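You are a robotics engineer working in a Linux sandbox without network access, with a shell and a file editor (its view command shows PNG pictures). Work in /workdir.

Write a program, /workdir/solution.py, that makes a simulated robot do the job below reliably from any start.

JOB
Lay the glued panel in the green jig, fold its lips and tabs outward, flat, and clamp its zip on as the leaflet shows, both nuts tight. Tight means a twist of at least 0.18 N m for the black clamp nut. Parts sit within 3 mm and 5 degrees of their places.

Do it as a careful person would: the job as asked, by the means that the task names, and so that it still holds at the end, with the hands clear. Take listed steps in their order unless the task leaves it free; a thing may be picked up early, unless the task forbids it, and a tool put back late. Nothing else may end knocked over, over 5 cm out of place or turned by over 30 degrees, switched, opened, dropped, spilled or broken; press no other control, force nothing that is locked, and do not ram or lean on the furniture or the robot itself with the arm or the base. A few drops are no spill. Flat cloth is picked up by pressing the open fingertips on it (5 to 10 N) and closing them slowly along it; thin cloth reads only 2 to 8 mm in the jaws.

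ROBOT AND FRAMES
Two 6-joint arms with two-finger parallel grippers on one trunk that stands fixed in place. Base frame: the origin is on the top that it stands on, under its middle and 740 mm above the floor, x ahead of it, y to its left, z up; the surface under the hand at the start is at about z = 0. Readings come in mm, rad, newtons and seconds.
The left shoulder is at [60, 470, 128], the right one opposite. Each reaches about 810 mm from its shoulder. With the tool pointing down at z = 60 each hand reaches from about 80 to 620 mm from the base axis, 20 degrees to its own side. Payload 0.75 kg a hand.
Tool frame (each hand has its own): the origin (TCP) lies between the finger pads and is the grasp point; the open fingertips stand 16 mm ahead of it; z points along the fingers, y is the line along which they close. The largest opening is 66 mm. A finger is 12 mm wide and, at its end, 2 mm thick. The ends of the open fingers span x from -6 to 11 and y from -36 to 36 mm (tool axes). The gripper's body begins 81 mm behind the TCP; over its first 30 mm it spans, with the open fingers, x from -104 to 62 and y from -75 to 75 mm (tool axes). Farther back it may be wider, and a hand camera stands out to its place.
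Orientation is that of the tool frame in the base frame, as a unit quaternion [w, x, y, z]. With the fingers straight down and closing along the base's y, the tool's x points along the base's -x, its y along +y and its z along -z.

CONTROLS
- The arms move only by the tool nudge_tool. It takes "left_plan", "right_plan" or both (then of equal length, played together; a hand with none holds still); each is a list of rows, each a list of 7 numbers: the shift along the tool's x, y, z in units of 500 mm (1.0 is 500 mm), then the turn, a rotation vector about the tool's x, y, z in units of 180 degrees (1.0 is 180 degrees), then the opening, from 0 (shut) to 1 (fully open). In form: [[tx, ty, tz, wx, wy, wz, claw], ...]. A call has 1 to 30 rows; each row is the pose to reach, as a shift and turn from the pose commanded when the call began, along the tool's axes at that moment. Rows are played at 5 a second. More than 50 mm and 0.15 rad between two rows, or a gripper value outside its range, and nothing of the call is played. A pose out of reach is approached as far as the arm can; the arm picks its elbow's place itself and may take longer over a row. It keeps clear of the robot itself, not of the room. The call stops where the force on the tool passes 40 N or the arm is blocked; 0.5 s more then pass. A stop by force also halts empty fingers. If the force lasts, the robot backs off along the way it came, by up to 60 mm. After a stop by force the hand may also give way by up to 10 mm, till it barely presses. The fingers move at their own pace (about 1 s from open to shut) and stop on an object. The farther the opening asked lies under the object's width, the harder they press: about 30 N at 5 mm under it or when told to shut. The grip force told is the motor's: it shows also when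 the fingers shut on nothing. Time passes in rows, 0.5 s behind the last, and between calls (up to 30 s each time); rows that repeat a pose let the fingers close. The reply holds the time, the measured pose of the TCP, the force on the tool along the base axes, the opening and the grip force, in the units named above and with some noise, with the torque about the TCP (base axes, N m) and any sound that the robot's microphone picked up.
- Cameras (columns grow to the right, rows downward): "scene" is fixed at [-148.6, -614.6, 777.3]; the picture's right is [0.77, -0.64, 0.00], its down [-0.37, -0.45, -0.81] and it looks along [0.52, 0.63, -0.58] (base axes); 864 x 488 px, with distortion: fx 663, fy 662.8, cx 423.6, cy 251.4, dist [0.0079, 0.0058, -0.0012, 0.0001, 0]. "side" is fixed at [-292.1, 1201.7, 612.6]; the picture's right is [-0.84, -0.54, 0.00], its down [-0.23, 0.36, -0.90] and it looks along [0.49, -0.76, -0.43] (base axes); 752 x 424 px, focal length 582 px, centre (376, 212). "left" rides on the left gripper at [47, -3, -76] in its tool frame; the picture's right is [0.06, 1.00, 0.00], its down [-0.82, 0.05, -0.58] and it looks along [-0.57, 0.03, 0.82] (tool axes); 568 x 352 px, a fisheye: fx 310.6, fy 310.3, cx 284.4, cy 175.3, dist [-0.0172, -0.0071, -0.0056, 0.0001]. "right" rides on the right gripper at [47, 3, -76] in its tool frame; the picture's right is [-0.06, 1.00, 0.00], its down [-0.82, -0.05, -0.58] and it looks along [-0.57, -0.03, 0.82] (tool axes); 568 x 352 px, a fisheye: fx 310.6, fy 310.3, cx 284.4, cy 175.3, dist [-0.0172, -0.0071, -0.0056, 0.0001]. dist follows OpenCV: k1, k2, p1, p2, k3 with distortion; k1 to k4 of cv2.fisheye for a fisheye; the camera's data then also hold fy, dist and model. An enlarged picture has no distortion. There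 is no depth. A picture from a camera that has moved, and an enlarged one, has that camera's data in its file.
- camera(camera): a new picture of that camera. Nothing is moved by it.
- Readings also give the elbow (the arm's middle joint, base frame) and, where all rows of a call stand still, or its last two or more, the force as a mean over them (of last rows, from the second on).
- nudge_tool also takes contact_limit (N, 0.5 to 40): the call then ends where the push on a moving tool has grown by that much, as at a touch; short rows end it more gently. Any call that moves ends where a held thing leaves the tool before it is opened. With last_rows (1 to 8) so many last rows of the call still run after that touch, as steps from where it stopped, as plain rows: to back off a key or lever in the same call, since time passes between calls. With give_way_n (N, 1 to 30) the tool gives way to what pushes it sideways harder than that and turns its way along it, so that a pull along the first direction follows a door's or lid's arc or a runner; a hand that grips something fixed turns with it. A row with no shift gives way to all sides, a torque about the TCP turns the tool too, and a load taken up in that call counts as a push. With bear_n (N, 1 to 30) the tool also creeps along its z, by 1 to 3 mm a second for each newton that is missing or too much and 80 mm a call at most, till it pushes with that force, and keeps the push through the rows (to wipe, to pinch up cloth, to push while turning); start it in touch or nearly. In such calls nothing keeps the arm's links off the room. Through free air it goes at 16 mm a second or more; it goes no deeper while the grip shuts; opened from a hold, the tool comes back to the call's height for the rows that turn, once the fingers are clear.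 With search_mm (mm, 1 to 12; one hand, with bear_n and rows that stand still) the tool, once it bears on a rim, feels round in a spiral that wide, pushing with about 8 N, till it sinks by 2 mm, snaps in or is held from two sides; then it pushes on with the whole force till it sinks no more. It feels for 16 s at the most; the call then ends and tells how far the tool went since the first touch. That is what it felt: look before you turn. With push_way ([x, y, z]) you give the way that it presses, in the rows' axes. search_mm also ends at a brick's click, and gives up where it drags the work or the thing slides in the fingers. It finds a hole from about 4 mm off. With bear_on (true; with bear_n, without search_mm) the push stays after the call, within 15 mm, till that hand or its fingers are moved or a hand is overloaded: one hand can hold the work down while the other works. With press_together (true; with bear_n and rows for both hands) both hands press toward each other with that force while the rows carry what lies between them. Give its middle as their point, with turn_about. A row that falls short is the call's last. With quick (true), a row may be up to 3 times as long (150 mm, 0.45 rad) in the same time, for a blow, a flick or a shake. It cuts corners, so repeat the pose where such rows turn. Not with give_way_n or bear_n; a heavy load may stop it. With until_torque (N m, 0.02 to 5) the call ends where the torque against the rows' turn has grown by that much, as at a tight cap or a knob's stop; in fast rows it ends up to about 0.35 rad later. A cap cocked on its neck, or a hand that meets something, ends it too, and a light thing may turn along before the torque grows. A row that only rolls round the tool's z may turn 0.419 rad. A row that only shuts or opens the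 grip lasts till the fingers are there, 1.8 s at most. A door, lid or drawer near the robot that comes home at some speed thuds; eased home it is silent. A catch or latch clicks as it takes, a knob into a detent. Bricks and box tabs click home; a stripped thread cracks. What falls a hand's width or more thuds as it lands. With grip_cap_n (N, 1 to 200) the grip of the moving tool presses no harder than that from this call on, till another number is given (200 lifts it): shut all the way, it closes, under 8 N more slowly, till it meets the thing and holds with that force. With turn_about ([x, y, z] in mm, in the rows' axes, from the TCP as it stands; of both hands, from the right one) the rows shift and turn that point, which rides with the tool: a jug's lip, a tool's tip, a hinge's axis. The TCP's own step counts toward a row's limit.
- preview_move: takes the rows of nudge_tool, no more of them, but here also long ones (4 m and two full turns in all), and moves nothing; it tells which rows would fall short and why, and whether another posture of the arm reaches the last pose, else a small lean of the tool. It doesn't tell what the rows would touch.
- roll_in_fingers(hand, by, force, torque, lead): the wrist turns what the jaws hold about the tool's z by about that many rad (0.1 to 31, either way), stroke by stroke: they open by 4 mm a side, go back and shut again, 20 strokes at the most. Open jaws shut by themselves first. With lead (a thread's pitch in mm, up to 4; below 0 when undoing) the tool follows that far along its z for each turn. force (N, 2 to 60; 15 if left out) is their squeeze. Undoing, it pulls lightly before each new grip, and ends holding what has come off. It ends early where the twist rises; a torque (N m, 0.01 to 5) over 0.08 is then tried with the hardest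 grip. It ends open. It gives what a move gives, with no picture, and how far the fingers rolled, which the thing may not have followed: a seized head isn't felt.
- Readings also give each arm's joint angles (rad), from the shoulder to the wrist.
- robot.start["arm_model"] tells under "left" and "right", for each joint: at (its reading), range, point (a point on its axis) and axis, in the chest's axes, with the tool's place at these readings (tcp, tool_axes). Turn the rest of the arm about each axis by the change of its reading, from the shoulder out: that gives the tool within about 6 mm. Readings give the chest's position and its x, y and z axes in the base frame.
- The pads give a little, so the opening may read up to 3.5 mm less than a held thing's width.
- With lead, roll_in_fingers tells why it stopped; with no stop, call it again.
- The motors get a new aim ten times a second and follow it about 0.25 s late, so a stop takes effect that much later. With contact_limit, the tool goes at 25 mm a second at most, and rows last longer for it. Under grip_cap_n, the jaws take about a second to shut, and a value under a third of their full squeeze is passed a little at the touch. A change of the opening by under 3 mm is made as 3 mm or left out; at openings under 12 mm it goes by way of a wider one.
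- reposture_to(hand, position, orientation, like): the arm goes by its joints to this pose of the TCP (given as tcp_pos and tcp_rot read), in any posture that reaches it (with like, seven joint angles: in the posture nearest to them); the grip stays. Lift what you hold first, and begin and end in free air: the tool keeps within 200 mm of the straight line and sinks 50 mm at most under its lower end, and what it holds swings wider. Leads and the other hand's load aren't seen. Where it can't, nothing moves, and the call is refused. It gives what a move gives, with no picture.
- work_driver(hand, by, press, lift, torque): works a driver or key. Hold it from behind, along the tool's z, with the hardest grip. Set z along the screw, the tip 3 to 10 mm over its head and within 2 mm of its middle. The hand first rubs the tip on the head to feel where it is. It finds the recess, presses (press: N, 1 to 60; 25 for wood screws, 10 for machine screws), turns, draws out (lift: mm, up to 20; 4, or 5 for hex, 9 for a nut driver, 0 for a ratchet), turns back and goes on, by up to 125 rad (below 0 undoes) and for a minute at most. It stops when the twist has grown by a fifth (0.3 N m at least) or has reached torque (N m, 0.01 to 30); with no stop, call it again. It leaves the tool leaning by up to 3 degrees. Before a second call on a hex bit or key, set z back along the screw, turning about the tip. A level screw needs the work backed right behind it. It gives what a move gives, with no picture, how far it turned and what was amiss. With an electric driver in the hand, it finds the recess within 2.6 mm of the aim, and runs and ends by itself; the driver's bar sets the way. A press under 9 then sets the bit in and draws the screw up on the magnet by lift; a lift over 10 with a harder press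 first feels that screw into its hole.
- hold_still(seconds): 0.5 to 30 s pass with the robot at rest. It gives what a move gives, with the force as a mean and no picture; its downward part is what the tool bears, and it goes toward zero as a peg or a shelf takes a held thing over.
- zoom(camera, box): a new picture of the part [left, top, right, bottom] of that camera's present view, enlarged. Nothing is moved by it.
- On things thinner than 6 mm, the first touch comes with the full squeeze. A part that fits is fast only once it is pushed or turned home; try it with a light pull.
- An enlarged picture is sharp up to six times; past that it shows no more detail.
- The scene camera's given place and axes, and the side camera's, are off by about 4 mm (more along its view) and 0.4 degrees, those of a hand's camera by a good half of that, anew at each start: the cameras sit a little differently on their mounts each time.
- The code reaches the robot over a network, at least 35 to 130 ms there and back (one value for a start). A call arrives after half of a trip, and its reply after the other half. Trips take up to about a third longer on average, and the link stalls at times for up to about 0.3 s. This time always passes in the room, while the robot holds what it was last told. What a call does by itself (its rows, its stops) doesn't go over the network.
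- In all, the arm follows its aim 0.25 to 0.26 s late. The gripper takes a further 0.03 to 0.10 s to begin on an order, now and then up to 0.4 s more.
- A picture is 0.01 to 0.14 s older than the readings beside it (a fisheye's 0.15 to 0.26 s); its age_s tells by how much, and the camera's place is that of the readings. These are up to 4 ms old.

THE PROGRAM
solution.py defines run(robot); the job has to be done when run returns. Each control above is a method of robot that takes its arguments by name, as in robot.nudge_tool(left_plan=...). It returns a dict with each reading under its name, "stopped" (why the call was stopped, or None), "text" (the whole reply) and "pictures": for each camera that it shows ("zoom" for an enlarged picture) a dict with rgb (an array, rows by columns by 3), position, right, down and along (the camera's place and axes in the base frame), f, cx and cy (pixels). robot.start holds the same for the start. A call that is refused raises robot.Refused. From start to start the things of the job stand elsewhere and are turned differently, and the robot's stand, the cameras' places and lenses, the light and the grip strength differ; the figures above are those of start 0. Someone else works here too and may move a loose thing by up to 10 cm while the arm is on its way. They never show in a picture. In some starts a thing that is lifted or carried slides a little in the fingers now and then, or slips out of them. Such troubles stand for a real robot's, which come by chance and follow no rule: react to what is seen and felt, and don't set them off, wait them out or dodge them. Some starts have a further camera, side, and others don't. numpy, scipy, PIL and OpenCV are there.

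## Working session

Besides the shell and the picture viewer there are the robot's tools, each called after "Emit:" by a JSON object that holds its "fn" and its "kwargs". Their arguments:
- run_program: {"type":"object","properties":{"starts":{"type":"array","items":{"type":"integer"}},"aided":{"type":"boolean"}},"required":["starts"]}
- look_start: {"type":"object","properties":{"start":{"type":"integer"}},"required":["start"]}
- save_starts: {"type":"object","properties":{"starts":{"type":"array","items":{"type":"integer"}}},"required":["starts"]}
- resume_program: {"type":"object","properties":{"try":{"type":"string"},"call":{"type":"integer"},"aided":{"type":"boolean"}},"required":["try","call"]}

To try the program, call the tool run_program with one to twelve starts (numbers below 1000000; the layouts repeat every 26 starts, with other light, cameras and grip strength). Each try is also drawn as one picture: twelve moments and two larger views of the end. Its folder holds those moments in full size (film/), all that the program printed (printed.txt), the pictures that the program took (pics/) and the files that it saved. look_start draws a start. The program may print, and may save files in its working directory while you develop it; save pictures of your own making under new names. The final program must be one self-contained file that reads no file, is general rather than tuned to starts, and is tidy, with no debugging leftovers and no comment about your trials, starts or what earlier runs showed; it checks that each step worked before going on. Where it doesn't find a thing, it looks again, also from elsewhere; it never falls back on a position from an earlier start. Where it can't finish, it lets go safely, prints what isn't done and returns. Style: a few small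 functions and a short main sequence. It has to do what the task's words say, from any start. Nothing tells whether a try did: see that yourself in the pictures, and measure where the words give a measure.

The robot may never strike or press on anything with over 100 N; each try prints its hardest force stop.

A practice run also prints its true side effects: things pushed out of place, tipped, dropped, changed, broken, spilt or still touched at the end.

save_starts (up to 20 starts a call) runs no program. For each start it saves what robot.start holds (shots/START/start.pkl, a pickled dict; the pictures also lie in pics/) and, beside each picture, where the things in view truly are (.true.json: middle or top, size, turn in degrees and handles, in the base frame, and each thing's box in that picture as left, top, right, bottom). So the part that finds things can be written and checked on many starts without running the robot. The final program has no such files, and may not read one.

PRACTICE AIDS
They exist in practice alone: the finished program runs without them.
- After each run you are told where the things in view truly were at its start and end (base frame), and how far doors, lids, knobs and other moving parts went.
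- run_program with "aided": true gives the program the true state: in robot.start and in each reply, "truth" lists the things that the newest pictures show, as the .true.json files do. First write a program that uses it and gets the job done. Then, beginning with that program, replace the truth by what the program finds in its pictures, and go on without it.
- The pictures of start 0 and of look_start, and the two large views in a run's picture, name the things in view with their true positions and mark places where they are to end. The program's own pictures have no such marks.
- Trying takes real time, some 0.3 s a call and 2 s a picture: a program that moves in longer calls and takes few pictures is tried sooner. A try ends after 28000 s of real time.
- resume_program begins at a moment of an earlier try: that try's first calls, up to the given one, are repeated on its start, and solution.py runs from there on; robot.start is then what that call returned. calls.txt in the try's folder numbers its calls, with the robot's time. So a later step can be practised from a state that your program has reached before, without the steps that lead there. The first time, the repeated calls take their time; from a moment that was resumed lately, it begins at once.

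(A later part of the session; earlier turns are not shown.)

```bash
cd /workdir && cat src/f_job.py; cat dev.py; cat e5.py e4.py e3.py; cat mk.sh
```

```text
# ---------------------------------------------------------------- laying the parts in the jig

PANEL_TOP = JIG_TOP + 1.2
SLIDE = [.3, 2, 1, 1.5, .7, .5]                       # how far a thing may slide in the fingers


class Handling:
    """How a part is taken and where it goes.  Heights are those of its underside, in the jig's frame."""

    def __init__(self, width, force, tips, seat, hover, floor, x=0.0, seat_x=0.0, spare=14.0):
        self.width, self.force, self.spare = width, force, spare       # between the fingers; room when they are open
        self.x, self.tips = x, tips                                    # where the fingertips go, in the part's frame
        self.seat, self.hover = shift(seat_x, 0, seat), hover          # its place; the height that clears the guides
        self.floor = floor                                             # what the fingertips meet at its place


HANDLING = {
    PANEL: Handling(33.4, 6, -3.5, JIG_TOP, 33, JIG_TOP, x=52.5, seat_x=-WINDOW_X, spare=7.6),
    ZIP: Handling(30, 8, -3, 22.9, 35, PANEL_TOP),
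    FRAME: Handling(34, 8, -3, 24, 31, PANEL_TOP),
    PAD: Handling(30, 12, .5, 26, 35, 26),
    BAR: Handling(32, 30, -1, 32, STUD_TOP + 3, 26),
}


def seats(bench, thing):
    """The part's place in the jig's frame, either way round if it may be.  Frame and pad have to clear the slider."""
    seat = HANDLING[thing.model].seat
    if thing.model in (FRAME, PAD):
        zip_ = inv(bench.jig.pose) @ bench.zip.pose
        seat = level(shift(y=-zip_[1, 3]) @ zip_, seat[2, 3])
    return [seat] if thing.model in (PANEL, ZIP) else [seat, seat @ turn('z', 180)]


def seated(bench, thing):
    """Whether the part lies flat in its place."""
    def miss():
        return min((to_step(inv(bench.jig.pose @ seat) @ thing.pose) for seat in seats(bench, thing)),
                   key=lambda step: abs(step[5]))

    if norm(miss()[:2]) > 15 or not look_aslant(bench, thing):
        return False
    x, y, z, pitch, roll, yaw = miss()
    note('seated?', thing.name, st(from_step(miss())), truth(bench.left, thing))  #DEV
    return abs(x) < 2.5 and abs(y) < (6 if thing.model is ZIP else 2.8) and z < 2.5 and abs(pitch) < rad(.55) and abs(yaw) < rad(2)


def choose_grasp(bench, thing):
    """An arm and a grasp (the tool's pose in the thing's frame) that reach both the thing and its seat."""
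    how = HANDLING[thing.model]
    offsets = [0] if thing.model is BAR else [0, 15, -15, 30, -30, 45, -45]
    options = [(abs(y) / 30 + (abs(lean) / 10) ** 1.3 + .3 * (yaw * y < 0) + .1 * (yaw > 0), y, yaw, lean)
               for y in offsets for yaw in (-90, 90) for lean in range(-40, 41, 5)]
    for bend in (30, 16):
        for _, y, yaw, lean in sorted(options):
            grasp = fingertips(np.eye(4), how.x, y, how.tips + 4 * abs(np.sin(rad(lean))), yaw, lean)
            for arm in (bench.left, bench.right):
                for seat in seats(bench, thing):
                    poses = [shift(z=25) @ thing.pose, shift(z=how.hover + 10 - seat[2, 3]) @ bench.jig.pose @ seat]
                    if all(arm.reaches(T @ grasp, bend) for T in poses):
                        note('grasp', thing.name, arm.name, y, yaw, lean, bend)  #DEV
                        return bench.use(arm), grasp, seat
    raise Failed(f'no arm reaches both the {thing.name} and the jig')


def pick(bench, arm, thing, grasp, how):
    def above(height):
        return shift(z=height) @ thing.pose @ grasp

    arm.travel(above(32), how.width + how.spare)
    thing.doubt([1, 1, .1, .05, .05, .3])
    picture = arm.take()
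    seen = bench.fit_thing(arm, picture, thing, widest=22)
    note('pregrasp', arm.report, st(thing.local))  #DEV
    show(arm, picture, [thing], 'pregrasp_' + thing.name)  #DEV
    if not seen:
        raise Failed(f'the {thing.name} is no longer where it was')
    arm.move(above(14), pace=10)
    arm.settle(above(14), within=.8)
    arm.move(above(0), pace=4)
    note('down', st(inv(above(0)) @ arm.tool()), arm.force)  #DEV
    arm.grip(0, 8, grip_cap_n=how.force)
    note('grip', arm.width, arm.reply[arm.name + '_grip_force'], truth(arm, thing))  #DEV
    if abs(arm.width - how.width + 1) > 3.5:
        raise Failed(f'the fingers missed the {thing.name}')
    miss = to_step(inv(thing.pose @ grasp) @ arm.tool())
    thing.put(inv(grasp @ from_step(miss * (1, 0, 1, 0, 1, 0))), [.8, 1, 1, .5, .7, .5], arm)
    arm.move(shift(z=20) @ arm.tool(), pace=5)
    note('lifted', arm.width, truth(arm, thing))  #DEV


def look_in_hand(bench, arm, thing):
    """Measure the held thing and the jig under it."""
    thing.doubt(SLIDE)
    picture = arm.take()
    bench.fit_jig(arm, picture, thing, widest=8)
    seen = bench.fit_thing(arm, picture, thing, widest=22)
    note('in hand', arm.report, st(thing.local), 'in jig', st(inv(bench.jig.pose) @ thing.pose), truth(arm, thing))  #DEV
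    show(arm, picture, [bench.jig, thing], 'inhand_' + thing.name)  #DEV
    if not seen:
        raise Failed(f'the {thing.name} has slipped')


def place(bench, arm, thing, seat, how):
    def at(z, y=0.0, tilt=0.0):
        return bench.jig.pose @ shift(0, y, z) @ turn('x', tilt) @ shift(z=-seat[2, 3]) @ seat @ inv(thing.local)

    arm.travel(at(how.hover + 10), pace=25)
    look_in_hand(bench, arm, thing)
    arm.move(at(how.hover), pace=5)
    for _ in range(3):
        arm.settle(at(how.hover))
        aim = at(how.hover)
        look_in_hand(bench, arm, thing)
        if norm((aim - at(how.hover))[:2, 3]) < .7:
            break
    tips = apply(inv(thing.local), [(TIP_X + x, 0, TIP_Z) for x in (-4, 4)])[:, 2].min()
    low = max(seat[2, 3], how.floor + .5 - tips)
    if thing.model in (ZIP, PAD):
        # One end dips into its pocket and is pushed up to the wall; then the other end has room.
        side = -np.sign((inv(bench.jig.pose) @ arm.tool())[1, 0])
        dipped = 27 + 116 * np.sin(rad(3))
        arm.move(at(how.hover, -4 * side), at(dipped, -4 * side, -3 * side), pace=3)
        note('dipped', st(inv(bench.jig.pose) @ thing.pose), arm.force, truth(arm, thing))  #DEV
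        arm.move(at(dipped, 2.5 * side, -3 * side), pace=2, free=False)
        note('pushed', st(inv(bench.jig.pose) @ thing.pose), arm.force, truth(arm, thing))  #DEV
        arm.move(at(low + 1.5, 2 * side), at(low, .5 * side), pace=2, free=False)
        arm.grip(arm.opening)
    else:
        arm.move(at(low), pace=3)
        arm.settle(at(low), within=.4 if thing.model is FRAME else 1, tries=3)
    note('lowered', st(inv(bench.jig.pose) @ thing.pose), arm.force, truth(arm, thing))  #DEV
    arm.grip(how.width + 6, 5)
    note('released', truth(arm, thing))  #DEV
    thing.put(bench.jig.pose @ seat, SEEN_SPREAD)
    arm.move(shift(z=25) @ arm.tool(), pace=8)


def lay(bench, thing):
    """Bring a part to its seat in the jig, and see that it lies there."""
    how = HANDLING[thing.model]
    for _ in range(6):
        locate(bench, thing)
        if seated(bench, thing):
            bench.stack.append(thing)
            return
        arm, grasp, seat = choose_grasp(bench, thing)
        try:
            pick(bench, arm, thing, grasp, how)
            place(bench, arm, thing, seat, how)
        except Failed as trouble:
            print('Trying again:', trouble)
            note('trouble', trouble, arm.width, truth(arm, thing))  #DEV
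            let_go(arm, thing, how)
    raise Failed(f"the {thing.name} can't be brought to its place")


def let_go(arm, thing, how):
    if thing.holder:
        thing.put(level(thing.pose, REST_TOP), SEEN_SPREAD)
    arm.grip(how.width + 6, 5)
    arm.move(arm.raised(arm.tool()), pace=10)


# ---------------------------------------------------------------- folding

def fold_lips(arm, window):
    """Shut fingers go into the window and open, sweeping both lips outward; then they press them down."""
    arm.travel(fingertips(window, z=14, yaw=-90), 0)
    arm.settle(fingertips(window, z=14, yaw=-90), within=.8)
    arm.move(fingertips(window, z=3.5, yaw=-90), pace=3)
    arm.grip(18)
    arm.move(fingertips(window, z=-1, yaw=-90), pace=2)
    note('lips', arm.force, lips(arm.robot))  #DEV
    arm.move(fingertips(window, z=14, yaw=-90), pace=5)


def fold_tab(arm, window, side):
    """Shut fingers sweep the tab outward from within the window, and press it down."""
    def at(y, z):
        return fingertips(window, 0, side * y, z, -90)

    arm.move(at(72, 14), pace=25, opening=0)
    arm.move(at(72, 3.5), pace=3)
    arm.move(at(88, 3.5), pace=3)
    arm.move(at(88, -1), pace=2)
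    note('tab', arm.force, lips(arm.robot))  #DEV
    arm.move(at(88, 14), pace=5)


def fold(bench):
    arm = bench.use(bench.left)
    window = level(bench.panel.pose @ shift(WINDOW_X), JIG_TOP)
    fold_lips(arm, window)
    for side in (1, -1):
        fold_tab(arm, window, side)


# ---- dev helpers (not in final)
import pickle, json, time, glob
np.set_printoptions(precision=2, suppress=True, linewidth=200)
LOG=open('log.txt','a'); ROBOT=None
def note(*a):
    print(f'[{ROBOT.n}]',*a,file=LOG); LOG.flush()
log=note
def overlay(camera,picture,things,name,sc=2):
    im=cv2.resize(np.clip(picture.rgb[:,:,::-1],0,255).astype(np.uint8),None,fx=sc,fy=sc,interpolation=cv2.INTER_CUBIC)
    for t in things:
        T=inv(camera.eye(picture))@t.pose
        for o in t.model.outlines:
            P=apply(T,o.seen_from(inv(T)[:3,3]))
            for u,v in (picture.project(P[P[:,2]>5])+.5)*sc-.5:
                if abs(u)<5000 and abs(v)<5000: cv2.circle(im,(int(u*16),int(v*16)),16,(255,0,255),-1,cv2.LINE_AA,4)
    if name: cv2.imwrite(name,im)
    return im
def show(camera,picture,things,name): overlay(camera,picture,things,f'{ROBOT.n:03d}_{name}.jpg')
def tpose(t): return shift(t['centre'][0],t['centre'][1],t['foot_top_z'][0])@turn('z',t['yaw']+90)
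def st(T):
    s=to_step(T); return np.r_[s[:3],np.degrees(s[3:])]
TN=dict(panel='glued purse panel',zip='black zip',frame='white stiffener frame',pad='red press pad',bar='press bar',nut='black clamp nut')
def truth(arm,thing):
    ts=[t for t in ROBOT.last.get('truth',[]) if t['name']==TN[thing.name]]
    if not ts: return ''
    t=min(ts,key=lambda t:norm(np.array(t['centre'])-thing.pose[:3,3])); return f"TRUE {t['centre']} y{t['yaw']} t{t.get('tilt')} {t.get('foot_top_z')}"
class Rec:
    """robot proxy: counts calls, keeps the replies"""
    def __init__(s,robot): s.r=robot; s.last=s.first=s.start=robot.start; s.Refused=robot.Refused; s.n=0; s.calls=[]; s.truth={t["name"]:t for t in robot.start.get("truth",[])}
    def __getattr__(s,k):
        f=getattr(s.r,k)
        def g(**kw):
            r=f(**kw); s.n+=1; s.calls.append((k,kw,r)); s.last=r
            for t in r.get('truth',[]): s.truth[t['name']]=t
            return r
        return g
    def dump(s): pickle.dump(dict(start=s.start,calls=s.calls),open('rec.pkl','wb'))
def run(robot):
    global ROBOT
    ROBOT=robot=Rec(robot)
    try: main(robot)
    finally: robot.dump()
def parts(b): return [b.belief]+b.belief.parts
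def save(b,tag=''):
    S=[]
    for o in parts(b):
        S.append({k:v for k,v in o.__dict__.items() if isinstance(v,(np.ndarray,float,int,bool,np.floating,np.bool_))})
        S[-1]['_holder']=getattr(getattr(o,'holder',None),'name',None)
    pickle.dump(dict(S=S,start=ROBOT.first,n=ROBOT.n,truth=ROBOT.truth,stack=[parts(b).index(t) for t in b.stack],extra={k:v for k,v in b.__dict__.items() if k=='rests'}),open(f'ck_{ROBOT.n}.pkl','wb')); note('checkpoint',tag)
def resume(robot,run,call):
    D=pickle.load(open(f'/workdir/runs/{run}/ck_{call}.pkl','rb')); now=robot.start; robot.start=robot.first=D['start']; robot.n=D['n']; robot.truth=D['truth']
    b=Bench(robot)
    for o,S in zip(parts(b),D['S']):
        h=S.pop('_holder'); o.__dict__.update(S)
        if isinstance(o,Thing): o.holder=getattr(b,h) if h else None
    b.stack=[parts(b)[k] for k in D['stack']]; b.__dict__.update(D['extra'])
    if 'left_tcp_rot' in now: b.left.read(now); b.right.read(now)
    return b
def snap(robot,cam,name,box=None):
    r=robot.zoom(camera=cam,box=box)['pictures']['zoom'] if box else robot.camera(camera=cam)['pictures'][cam]
    cv2.imwrite(f'{robot.n:03d}_{name}.jpg',np.asarray(r['rgb'])[:,:,::-1])
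def zoom_on(robot,cam,P,half,name):
    pic=Picture(robot.start['pictures'][cam]); T=inv(pic.told); u,v=pic.project(apply(T,np.array(P,float))); r=half*pic.lens['f']/apply(T,np.array(P,float))[2]
    W,H=pic.size; snap(robot,cam,name,[int(max(u-r,0)),int(max(v-r*.6,0)),int(min(u+r,W)),int(min(v+r*.6,H))])
def lips(robot): return [t['now'] for k,t in sorted(robot.truth.items()) if 'now' in t]
def main(robot):
    b=resume(robot,'031_start0',66); t=b.zip; how=HANDLING[ZIP]
    locate(b,t); arm=b.use(b.left); home=t.pose.copy()
    for depth,force in ((-4,8),(-4,15),(-4,4),(-2,8),(-1,8),(0,8),(0,8),(1,8)):
        grasp=fingertips(np.eye(4),0,15,depth,90,20)
        ab=lambda h: shift(z=h)@t.pose@grasp
        arm.move(ab(32),opening=44,pace=20) if norm(arm.tool()[:3,3]-ab(32)[:3,3])<60 else arm.travel(ab(32),44)
        t.doubt([2,2,.1,.05,.05,1]); pic=arm.take(); ok=b.fit_thing(arm,pic,t,widest=22)
        if not ok: note('lost'); break
        arm.move(ab(12),pace=10); arm.move(ab(0),pace=4)
        for _ in range(4):
            if abs((arm.tool()-ab(0))[2,3])<.5: break
            arm.move(ab(3)); arm.move(ab(0),pace=2)
        d=apply(inv(t.pose)@arm.tool(),(TIP_X,0,TIP_Z))
        arm.grip(0,8,grip_cap_n=force); note('---- depth',depth,'force',force,'actual',d,arm.width,truth(arm,t))
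        T=arm.tool(); G=inv(T)@t.pose
        def rep(tag):
            tr=[x for x in robot.last['truth'] if x['name']=='black zip'][0]
            note(tag,arm.width,'rel',np.array(tr['centre'])-apply(arm.tool()@G,(0,0,2.5)),tr['tilt'],tr['foot_top_z'])
        try:
            arm.move(shift(z=10)@T,pace=5); rep('lift')
            for k in range(2):
                arm.travel(b.jig.pose@shift(0,0,45)@inv(G),pace=25 if k==0 else 40); rep('over jig'); arm.travel(shift(z=12)@T,pace=25 if k==0 else 40); rep('back')
            arm.move(shift(z=.5)@T,pace=4)
        except Failed as e: note('FAIL',e); rep('fail'); return
        arm.grip(44,5); arm.move(shift(z=30)@arm.tool(),pace=10)
def main(robot):
    b=resume(robot,'029_start0',64)
    for t in (b.zip,b.frame,b.pad,b.bar):
        lay(b,t); save(b,t.name)
def main(robot):
    b=Bench(robot); survey(b); save(b,'survey')
    lay(b,b.panel); save(b,'panel')
    fold(b); save(b,'fold')
    for t in (b.zip,b.frame,b.pad,b.bar):
        lay(b,t); save(b,t.name)
#!/bin/bash
# usage: mk.sh exp.py  -> solution.py = src/* + dev.py + exp
cd /workdir; cat src/*.py dev.py "$@" > solution.py; python3 -c "import ast;ast.parse(open('solution.py').read())"
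```

Emit:
{"fn": "resume_program", "kwargs": {"try": "031_start0", "call": 66, "aided": true}}

```text
start 0: the program ran to its end; ended at 670 s after 147 calls; force stops 0; side effects: none; picture: runs/033_start0/film.png
truly, at the start (base frame, mm): glued purse panel middle [341.0, 488.0, 15.0], turned -89.0 degrees; black zip middle [383.0, -82.0, 17.0], turned -19.0 degrees; white stiffener frame middle [362.0, -144.0, 15.0], turned -19.0 degrees; red press pad middle [438.0, 169.0, 17.0], turned -92.0 degrees; press bar middle [502.0, 168.0, 18.0], turned -92.0 degrees; black clamp nut middle [187.0, 311.0, 8.0], turned 86.0 degrees; black clamp nut middle [575.0, 447.0, 8.0], turned 150.0 degrees; letter r type middle [388.0, -461.0, 20.0], turned 90.0 degrees; letter m type middle [442.0, -483.0, 20.0], turned -90.0 degrees; letter e type middle [388.0, -417.0, 20.0], turned -90.0 degrees; letter t type middle [442.0, -439.0, 20.0], turned -90.0 degrees; type board middle [415.0, -505.0, 5.0], turned -90.0 degrees; leaflet middle [609.0, -505.0, 133.0], turned -90.0 degrees; slotted plate middle [370.0, -315.0, 17.0], turned 0.0 degrees; plate rest middle [370.0, -315.0, 7.0], turned -90.0 degrees; lower window lip middle [365.0, 489.0, 19.0], turned to 68.0 degrees (shut 0.0, open 110.0)
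truly, at the end (base frame, mm): glued purse panel middle [306.0, 164.0, 21.0], turned -90.0 degrees; black zip middle [383.0, -84.0, 17.0], turned -22.0 degrees; white stiffener frame middle [362.0, -144.0, 15.0], turned -19.0 degrees; red press pad middle [438.0, 169.0, 17.0], turned -92.0 degrees; press bar middle [502.0, 168.0, 18.0], turned -92.0 degrees; black clamp nut middle [187.0, 311.0, 8.0], turned 86.0 degrees; black clamp nut middle [575.0, 447.0, 8.0], turned 150.0 degrees; zip rest middle [373.0, -113.0, 7.0], turned -109.0 degrees; letter r type middle [388.0, -461.0, 20.0], turned 90.0 degrees; letter e type middle [388.0, -417.0, 20.0], turned -90.0 degrees; type board middle [415.0, -505.0, 5.0], turned -90.0 degrees; letter m type middle [442.0, -483.0, 20.0], turned -90.0 degrees; letter t type middle [442.0, -439.0, 20.0], turned -90.0 degrees; slotted plate middle [370.0, -315.0, 17.0], turned 0.0 degrees; plate rest middle [370.0, -315.0, 7.0], turned -90.0 degrees; upper window lip middle [344.0, 164.0, 22.0], turned to -0.0 degrees (shut 0.0, open 110.0)
truly, parts that move: lower window lip turns from 0 (shut) to 110 (open) degrees: 68 at the start, -0 to 68 on the way, -0 at the end; upper window lip turns from 0 (shut) to 110 (open) degrees: -0 at the start, -0 to -0 on the way, -0 at the end; first end tab turns from 0 (shut) to 110 (open) degrees: -0 at the start, -0 to -0 on the way, -0 at the end
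```

```bash
cd /workdir && cat runs/033_start0/log.txt; tail -5 runs/033_start0/printed.txt
```

```text
[68] recognise zip scene 0.5 122/140 e24/24 s-0.16 True [380.89 -81.49  13.77  -0.72   0.56  70.78]
[68] recognise zip scene 1.1 96/140 e1/24 s-0.16 False [357.5  -75.04  13.98  -0.    -0.    70.  ]
[68] recognise zip scene 0.5 87/140 e5/24 s-0.16 False [ 425.03 -100.02   14.04   -0.      0.     70.  ]
[70] jig 0.8 127/169 e36/65 s0.07
[70] recognise zip right 0.3 139/140 e24/24 s-0.12 True [380.68 -82.06  12.84   0.03   0.18  71.02]
[70] slider [np.float32(8.422017), np.float32(4.644666)]
[77] ---- depth -4 force 8 actual [-0.22 15.03 -3.91] 29.4 TRUE [383.0, -82.0, 17.0] y-19.0 t0 [14.0, 19.0]
[78] lift 29.4 rel [2.5  0.13 0.67] 0 [25.0, 30.0]
[80] over jig 29.4 rel [ 1.86  0.24 -1.06] 2 [41.0, 53.0]
[82] back 29.4 rel [ 2.42  0.63 -1.8 ] 2 [19.0, 31.0]
[84] over jig 29.4 rel [ 2.46  0.58 -1.77] 2 [40.0, 53.0]
[86] back 29.4 rel [ 2.95  0.67 -2.57] 2 [19.0, 32.0]
[96] ---- depth -4 force 15 actual [ 0.63 15.25 -4.36] 29.0 TRUE [383.0, -83.0, 17.0] y-19.0 t0 [14.0, 19.0]
[97] lift 29.0 rel [3.29 0.19 0.33] 0 [22.0, 28.0]
[99] over jig 29.0 rel [ 1.9   0.33 -0.54] 5 [37.0, 55.0]
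[101] back 29.0 rel [ 2.84  0.25 -1.63] 5 [15.0, 33.0]
[103] over jig 29.0 rel [ 1.93 -0.41 -3.64] 7 [30.0, 63.0]
[105] back 29.0 rel [ 2.78  0.03 -3.18] 4 [12.0, 32.0]
[121] ---- depth -4 force 4 actual [ 0.51 15.55 -6.03] 29.7 TRUE [383.0, -84.0, 17.0] y-21.0 t0 [14.0, 19.0]
[122] lift 29.7 rel [3.09 1.13 0.1 ] 0 [24.0, 30.0]
[124] over jig 29.7 rel [ 2.53  0.17 -2.92] 3 [37.0, 54.0]
[126] back 29.7 rel [ 3.66  0.6  -3.79] 3 [14.0, 31.0]
[128] over jig 29.7 rel [ 2.42  0.37 -2.65] 3 [37.0, 55.0]
[130] back 29.7 rel [ 3.14  1.23 -4.28] 3 [17.0, 34.0]
[140] ---- depth -2 force 8 actual [-0.05 14.74 -1.75] 29.4 TRUE [382.0, -85.0, 17.0] y-21.0 t0 [14.0, 20.0]
[141] lift 29.4 rel [1.28 0.36 0.27] 0 [22.0, 29.0]
[143] over jig 29.4 rel [1.35 1.24 1.84] 1 [44.0, 52.0]
[145] back 29.4 rel [ 1.78 -0.01  0.39] 0 [27.0, 34.0]
[147] over jig 29.4 rel [1.1  1.35 2.04] 1 [45.0, 52.0]
[149] back 29.4 rel [ 1.92  0.22 -1.72] 4 [15.0, 34.0]
[161] ---- depth -1 force 8 actual [ 0.41 14.7  -1.2 ] 29.4 TRUE [382.0, -85.0, 17.0] y-21.0 t0 [14.0, 20.0]
[162] lift 29.4 rel [2.56 0.53 0.12] 0 [23.0, 28.0]
[164] over jig 29.4 rel [2.4  0.7  1.14] 0 [47.0, 52.0]
[166] back 29.4 rel [2.5  0.96 0.04] 0 [32.0, 38.0]
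[168] over jig 29.4 rel [2.33 0.55 0.87] 1 [40.0, 49.0]
[170] back 29.4 rel [2.78 0.18 0.72] 1 [22.0, 29.0]
[186] ---- depth 0 force 8 actual [-0.09 15.42 -2.42] 29.4 TRUE [383.0, -85.0, 17.0] y-21.0 t0 [14.0, 20.0]
[187] lift 29.4 rel [3.13 1.07 0.77] 0 [23.0, 29.0]
[189] over jig 29.4 rel [2.01 0.37 1.2 ] 0 [46.0, 52.0]
[191] back 29.4 rel [2.46 1.07 0.39] 0 [24.0, 30.0]
[193] over jig 29.4 rel [2.13 0.89 1.55] 0 [48.0, 54.0]
[195] back 29.4 rel [ 2.87  0.71 -0.31] 0 [25.0, 31.0]
[203] ---- depth 0 force 8 actual [-0.2  15.36 -0.03] 29.4 TRUE [382.0, -84.0, 17.0] y-21.0 t0 [14.0, 20.0]
[204] lift 29.4 rel [2.06 1.07 0.03] 0 [23.0, 28.0]
[206] over jig 29.4 rel [1.64 0.31 1.34] 0 [48.0, 53.0]
[208] back 29.4 rel [2.18 0.87 0.5 ] 0 [25.0, 31.0]
[210] over jig 29.4 rel [2.   0.24 1.3 ] 0 [47.0, 53.0]
[212] back 29.4 rel [ 2.74  0.57 -2.49] 6 [9.0, 38.0]
[213] FAIL the left hand was stopped: stopped in row 5 (left hand): the held thing left the tool; the commanded pose is now the measured one
[213] fail 18.9 rel [ 3.07  1.31 -3.15] 0 [14.0, 19.0]
```

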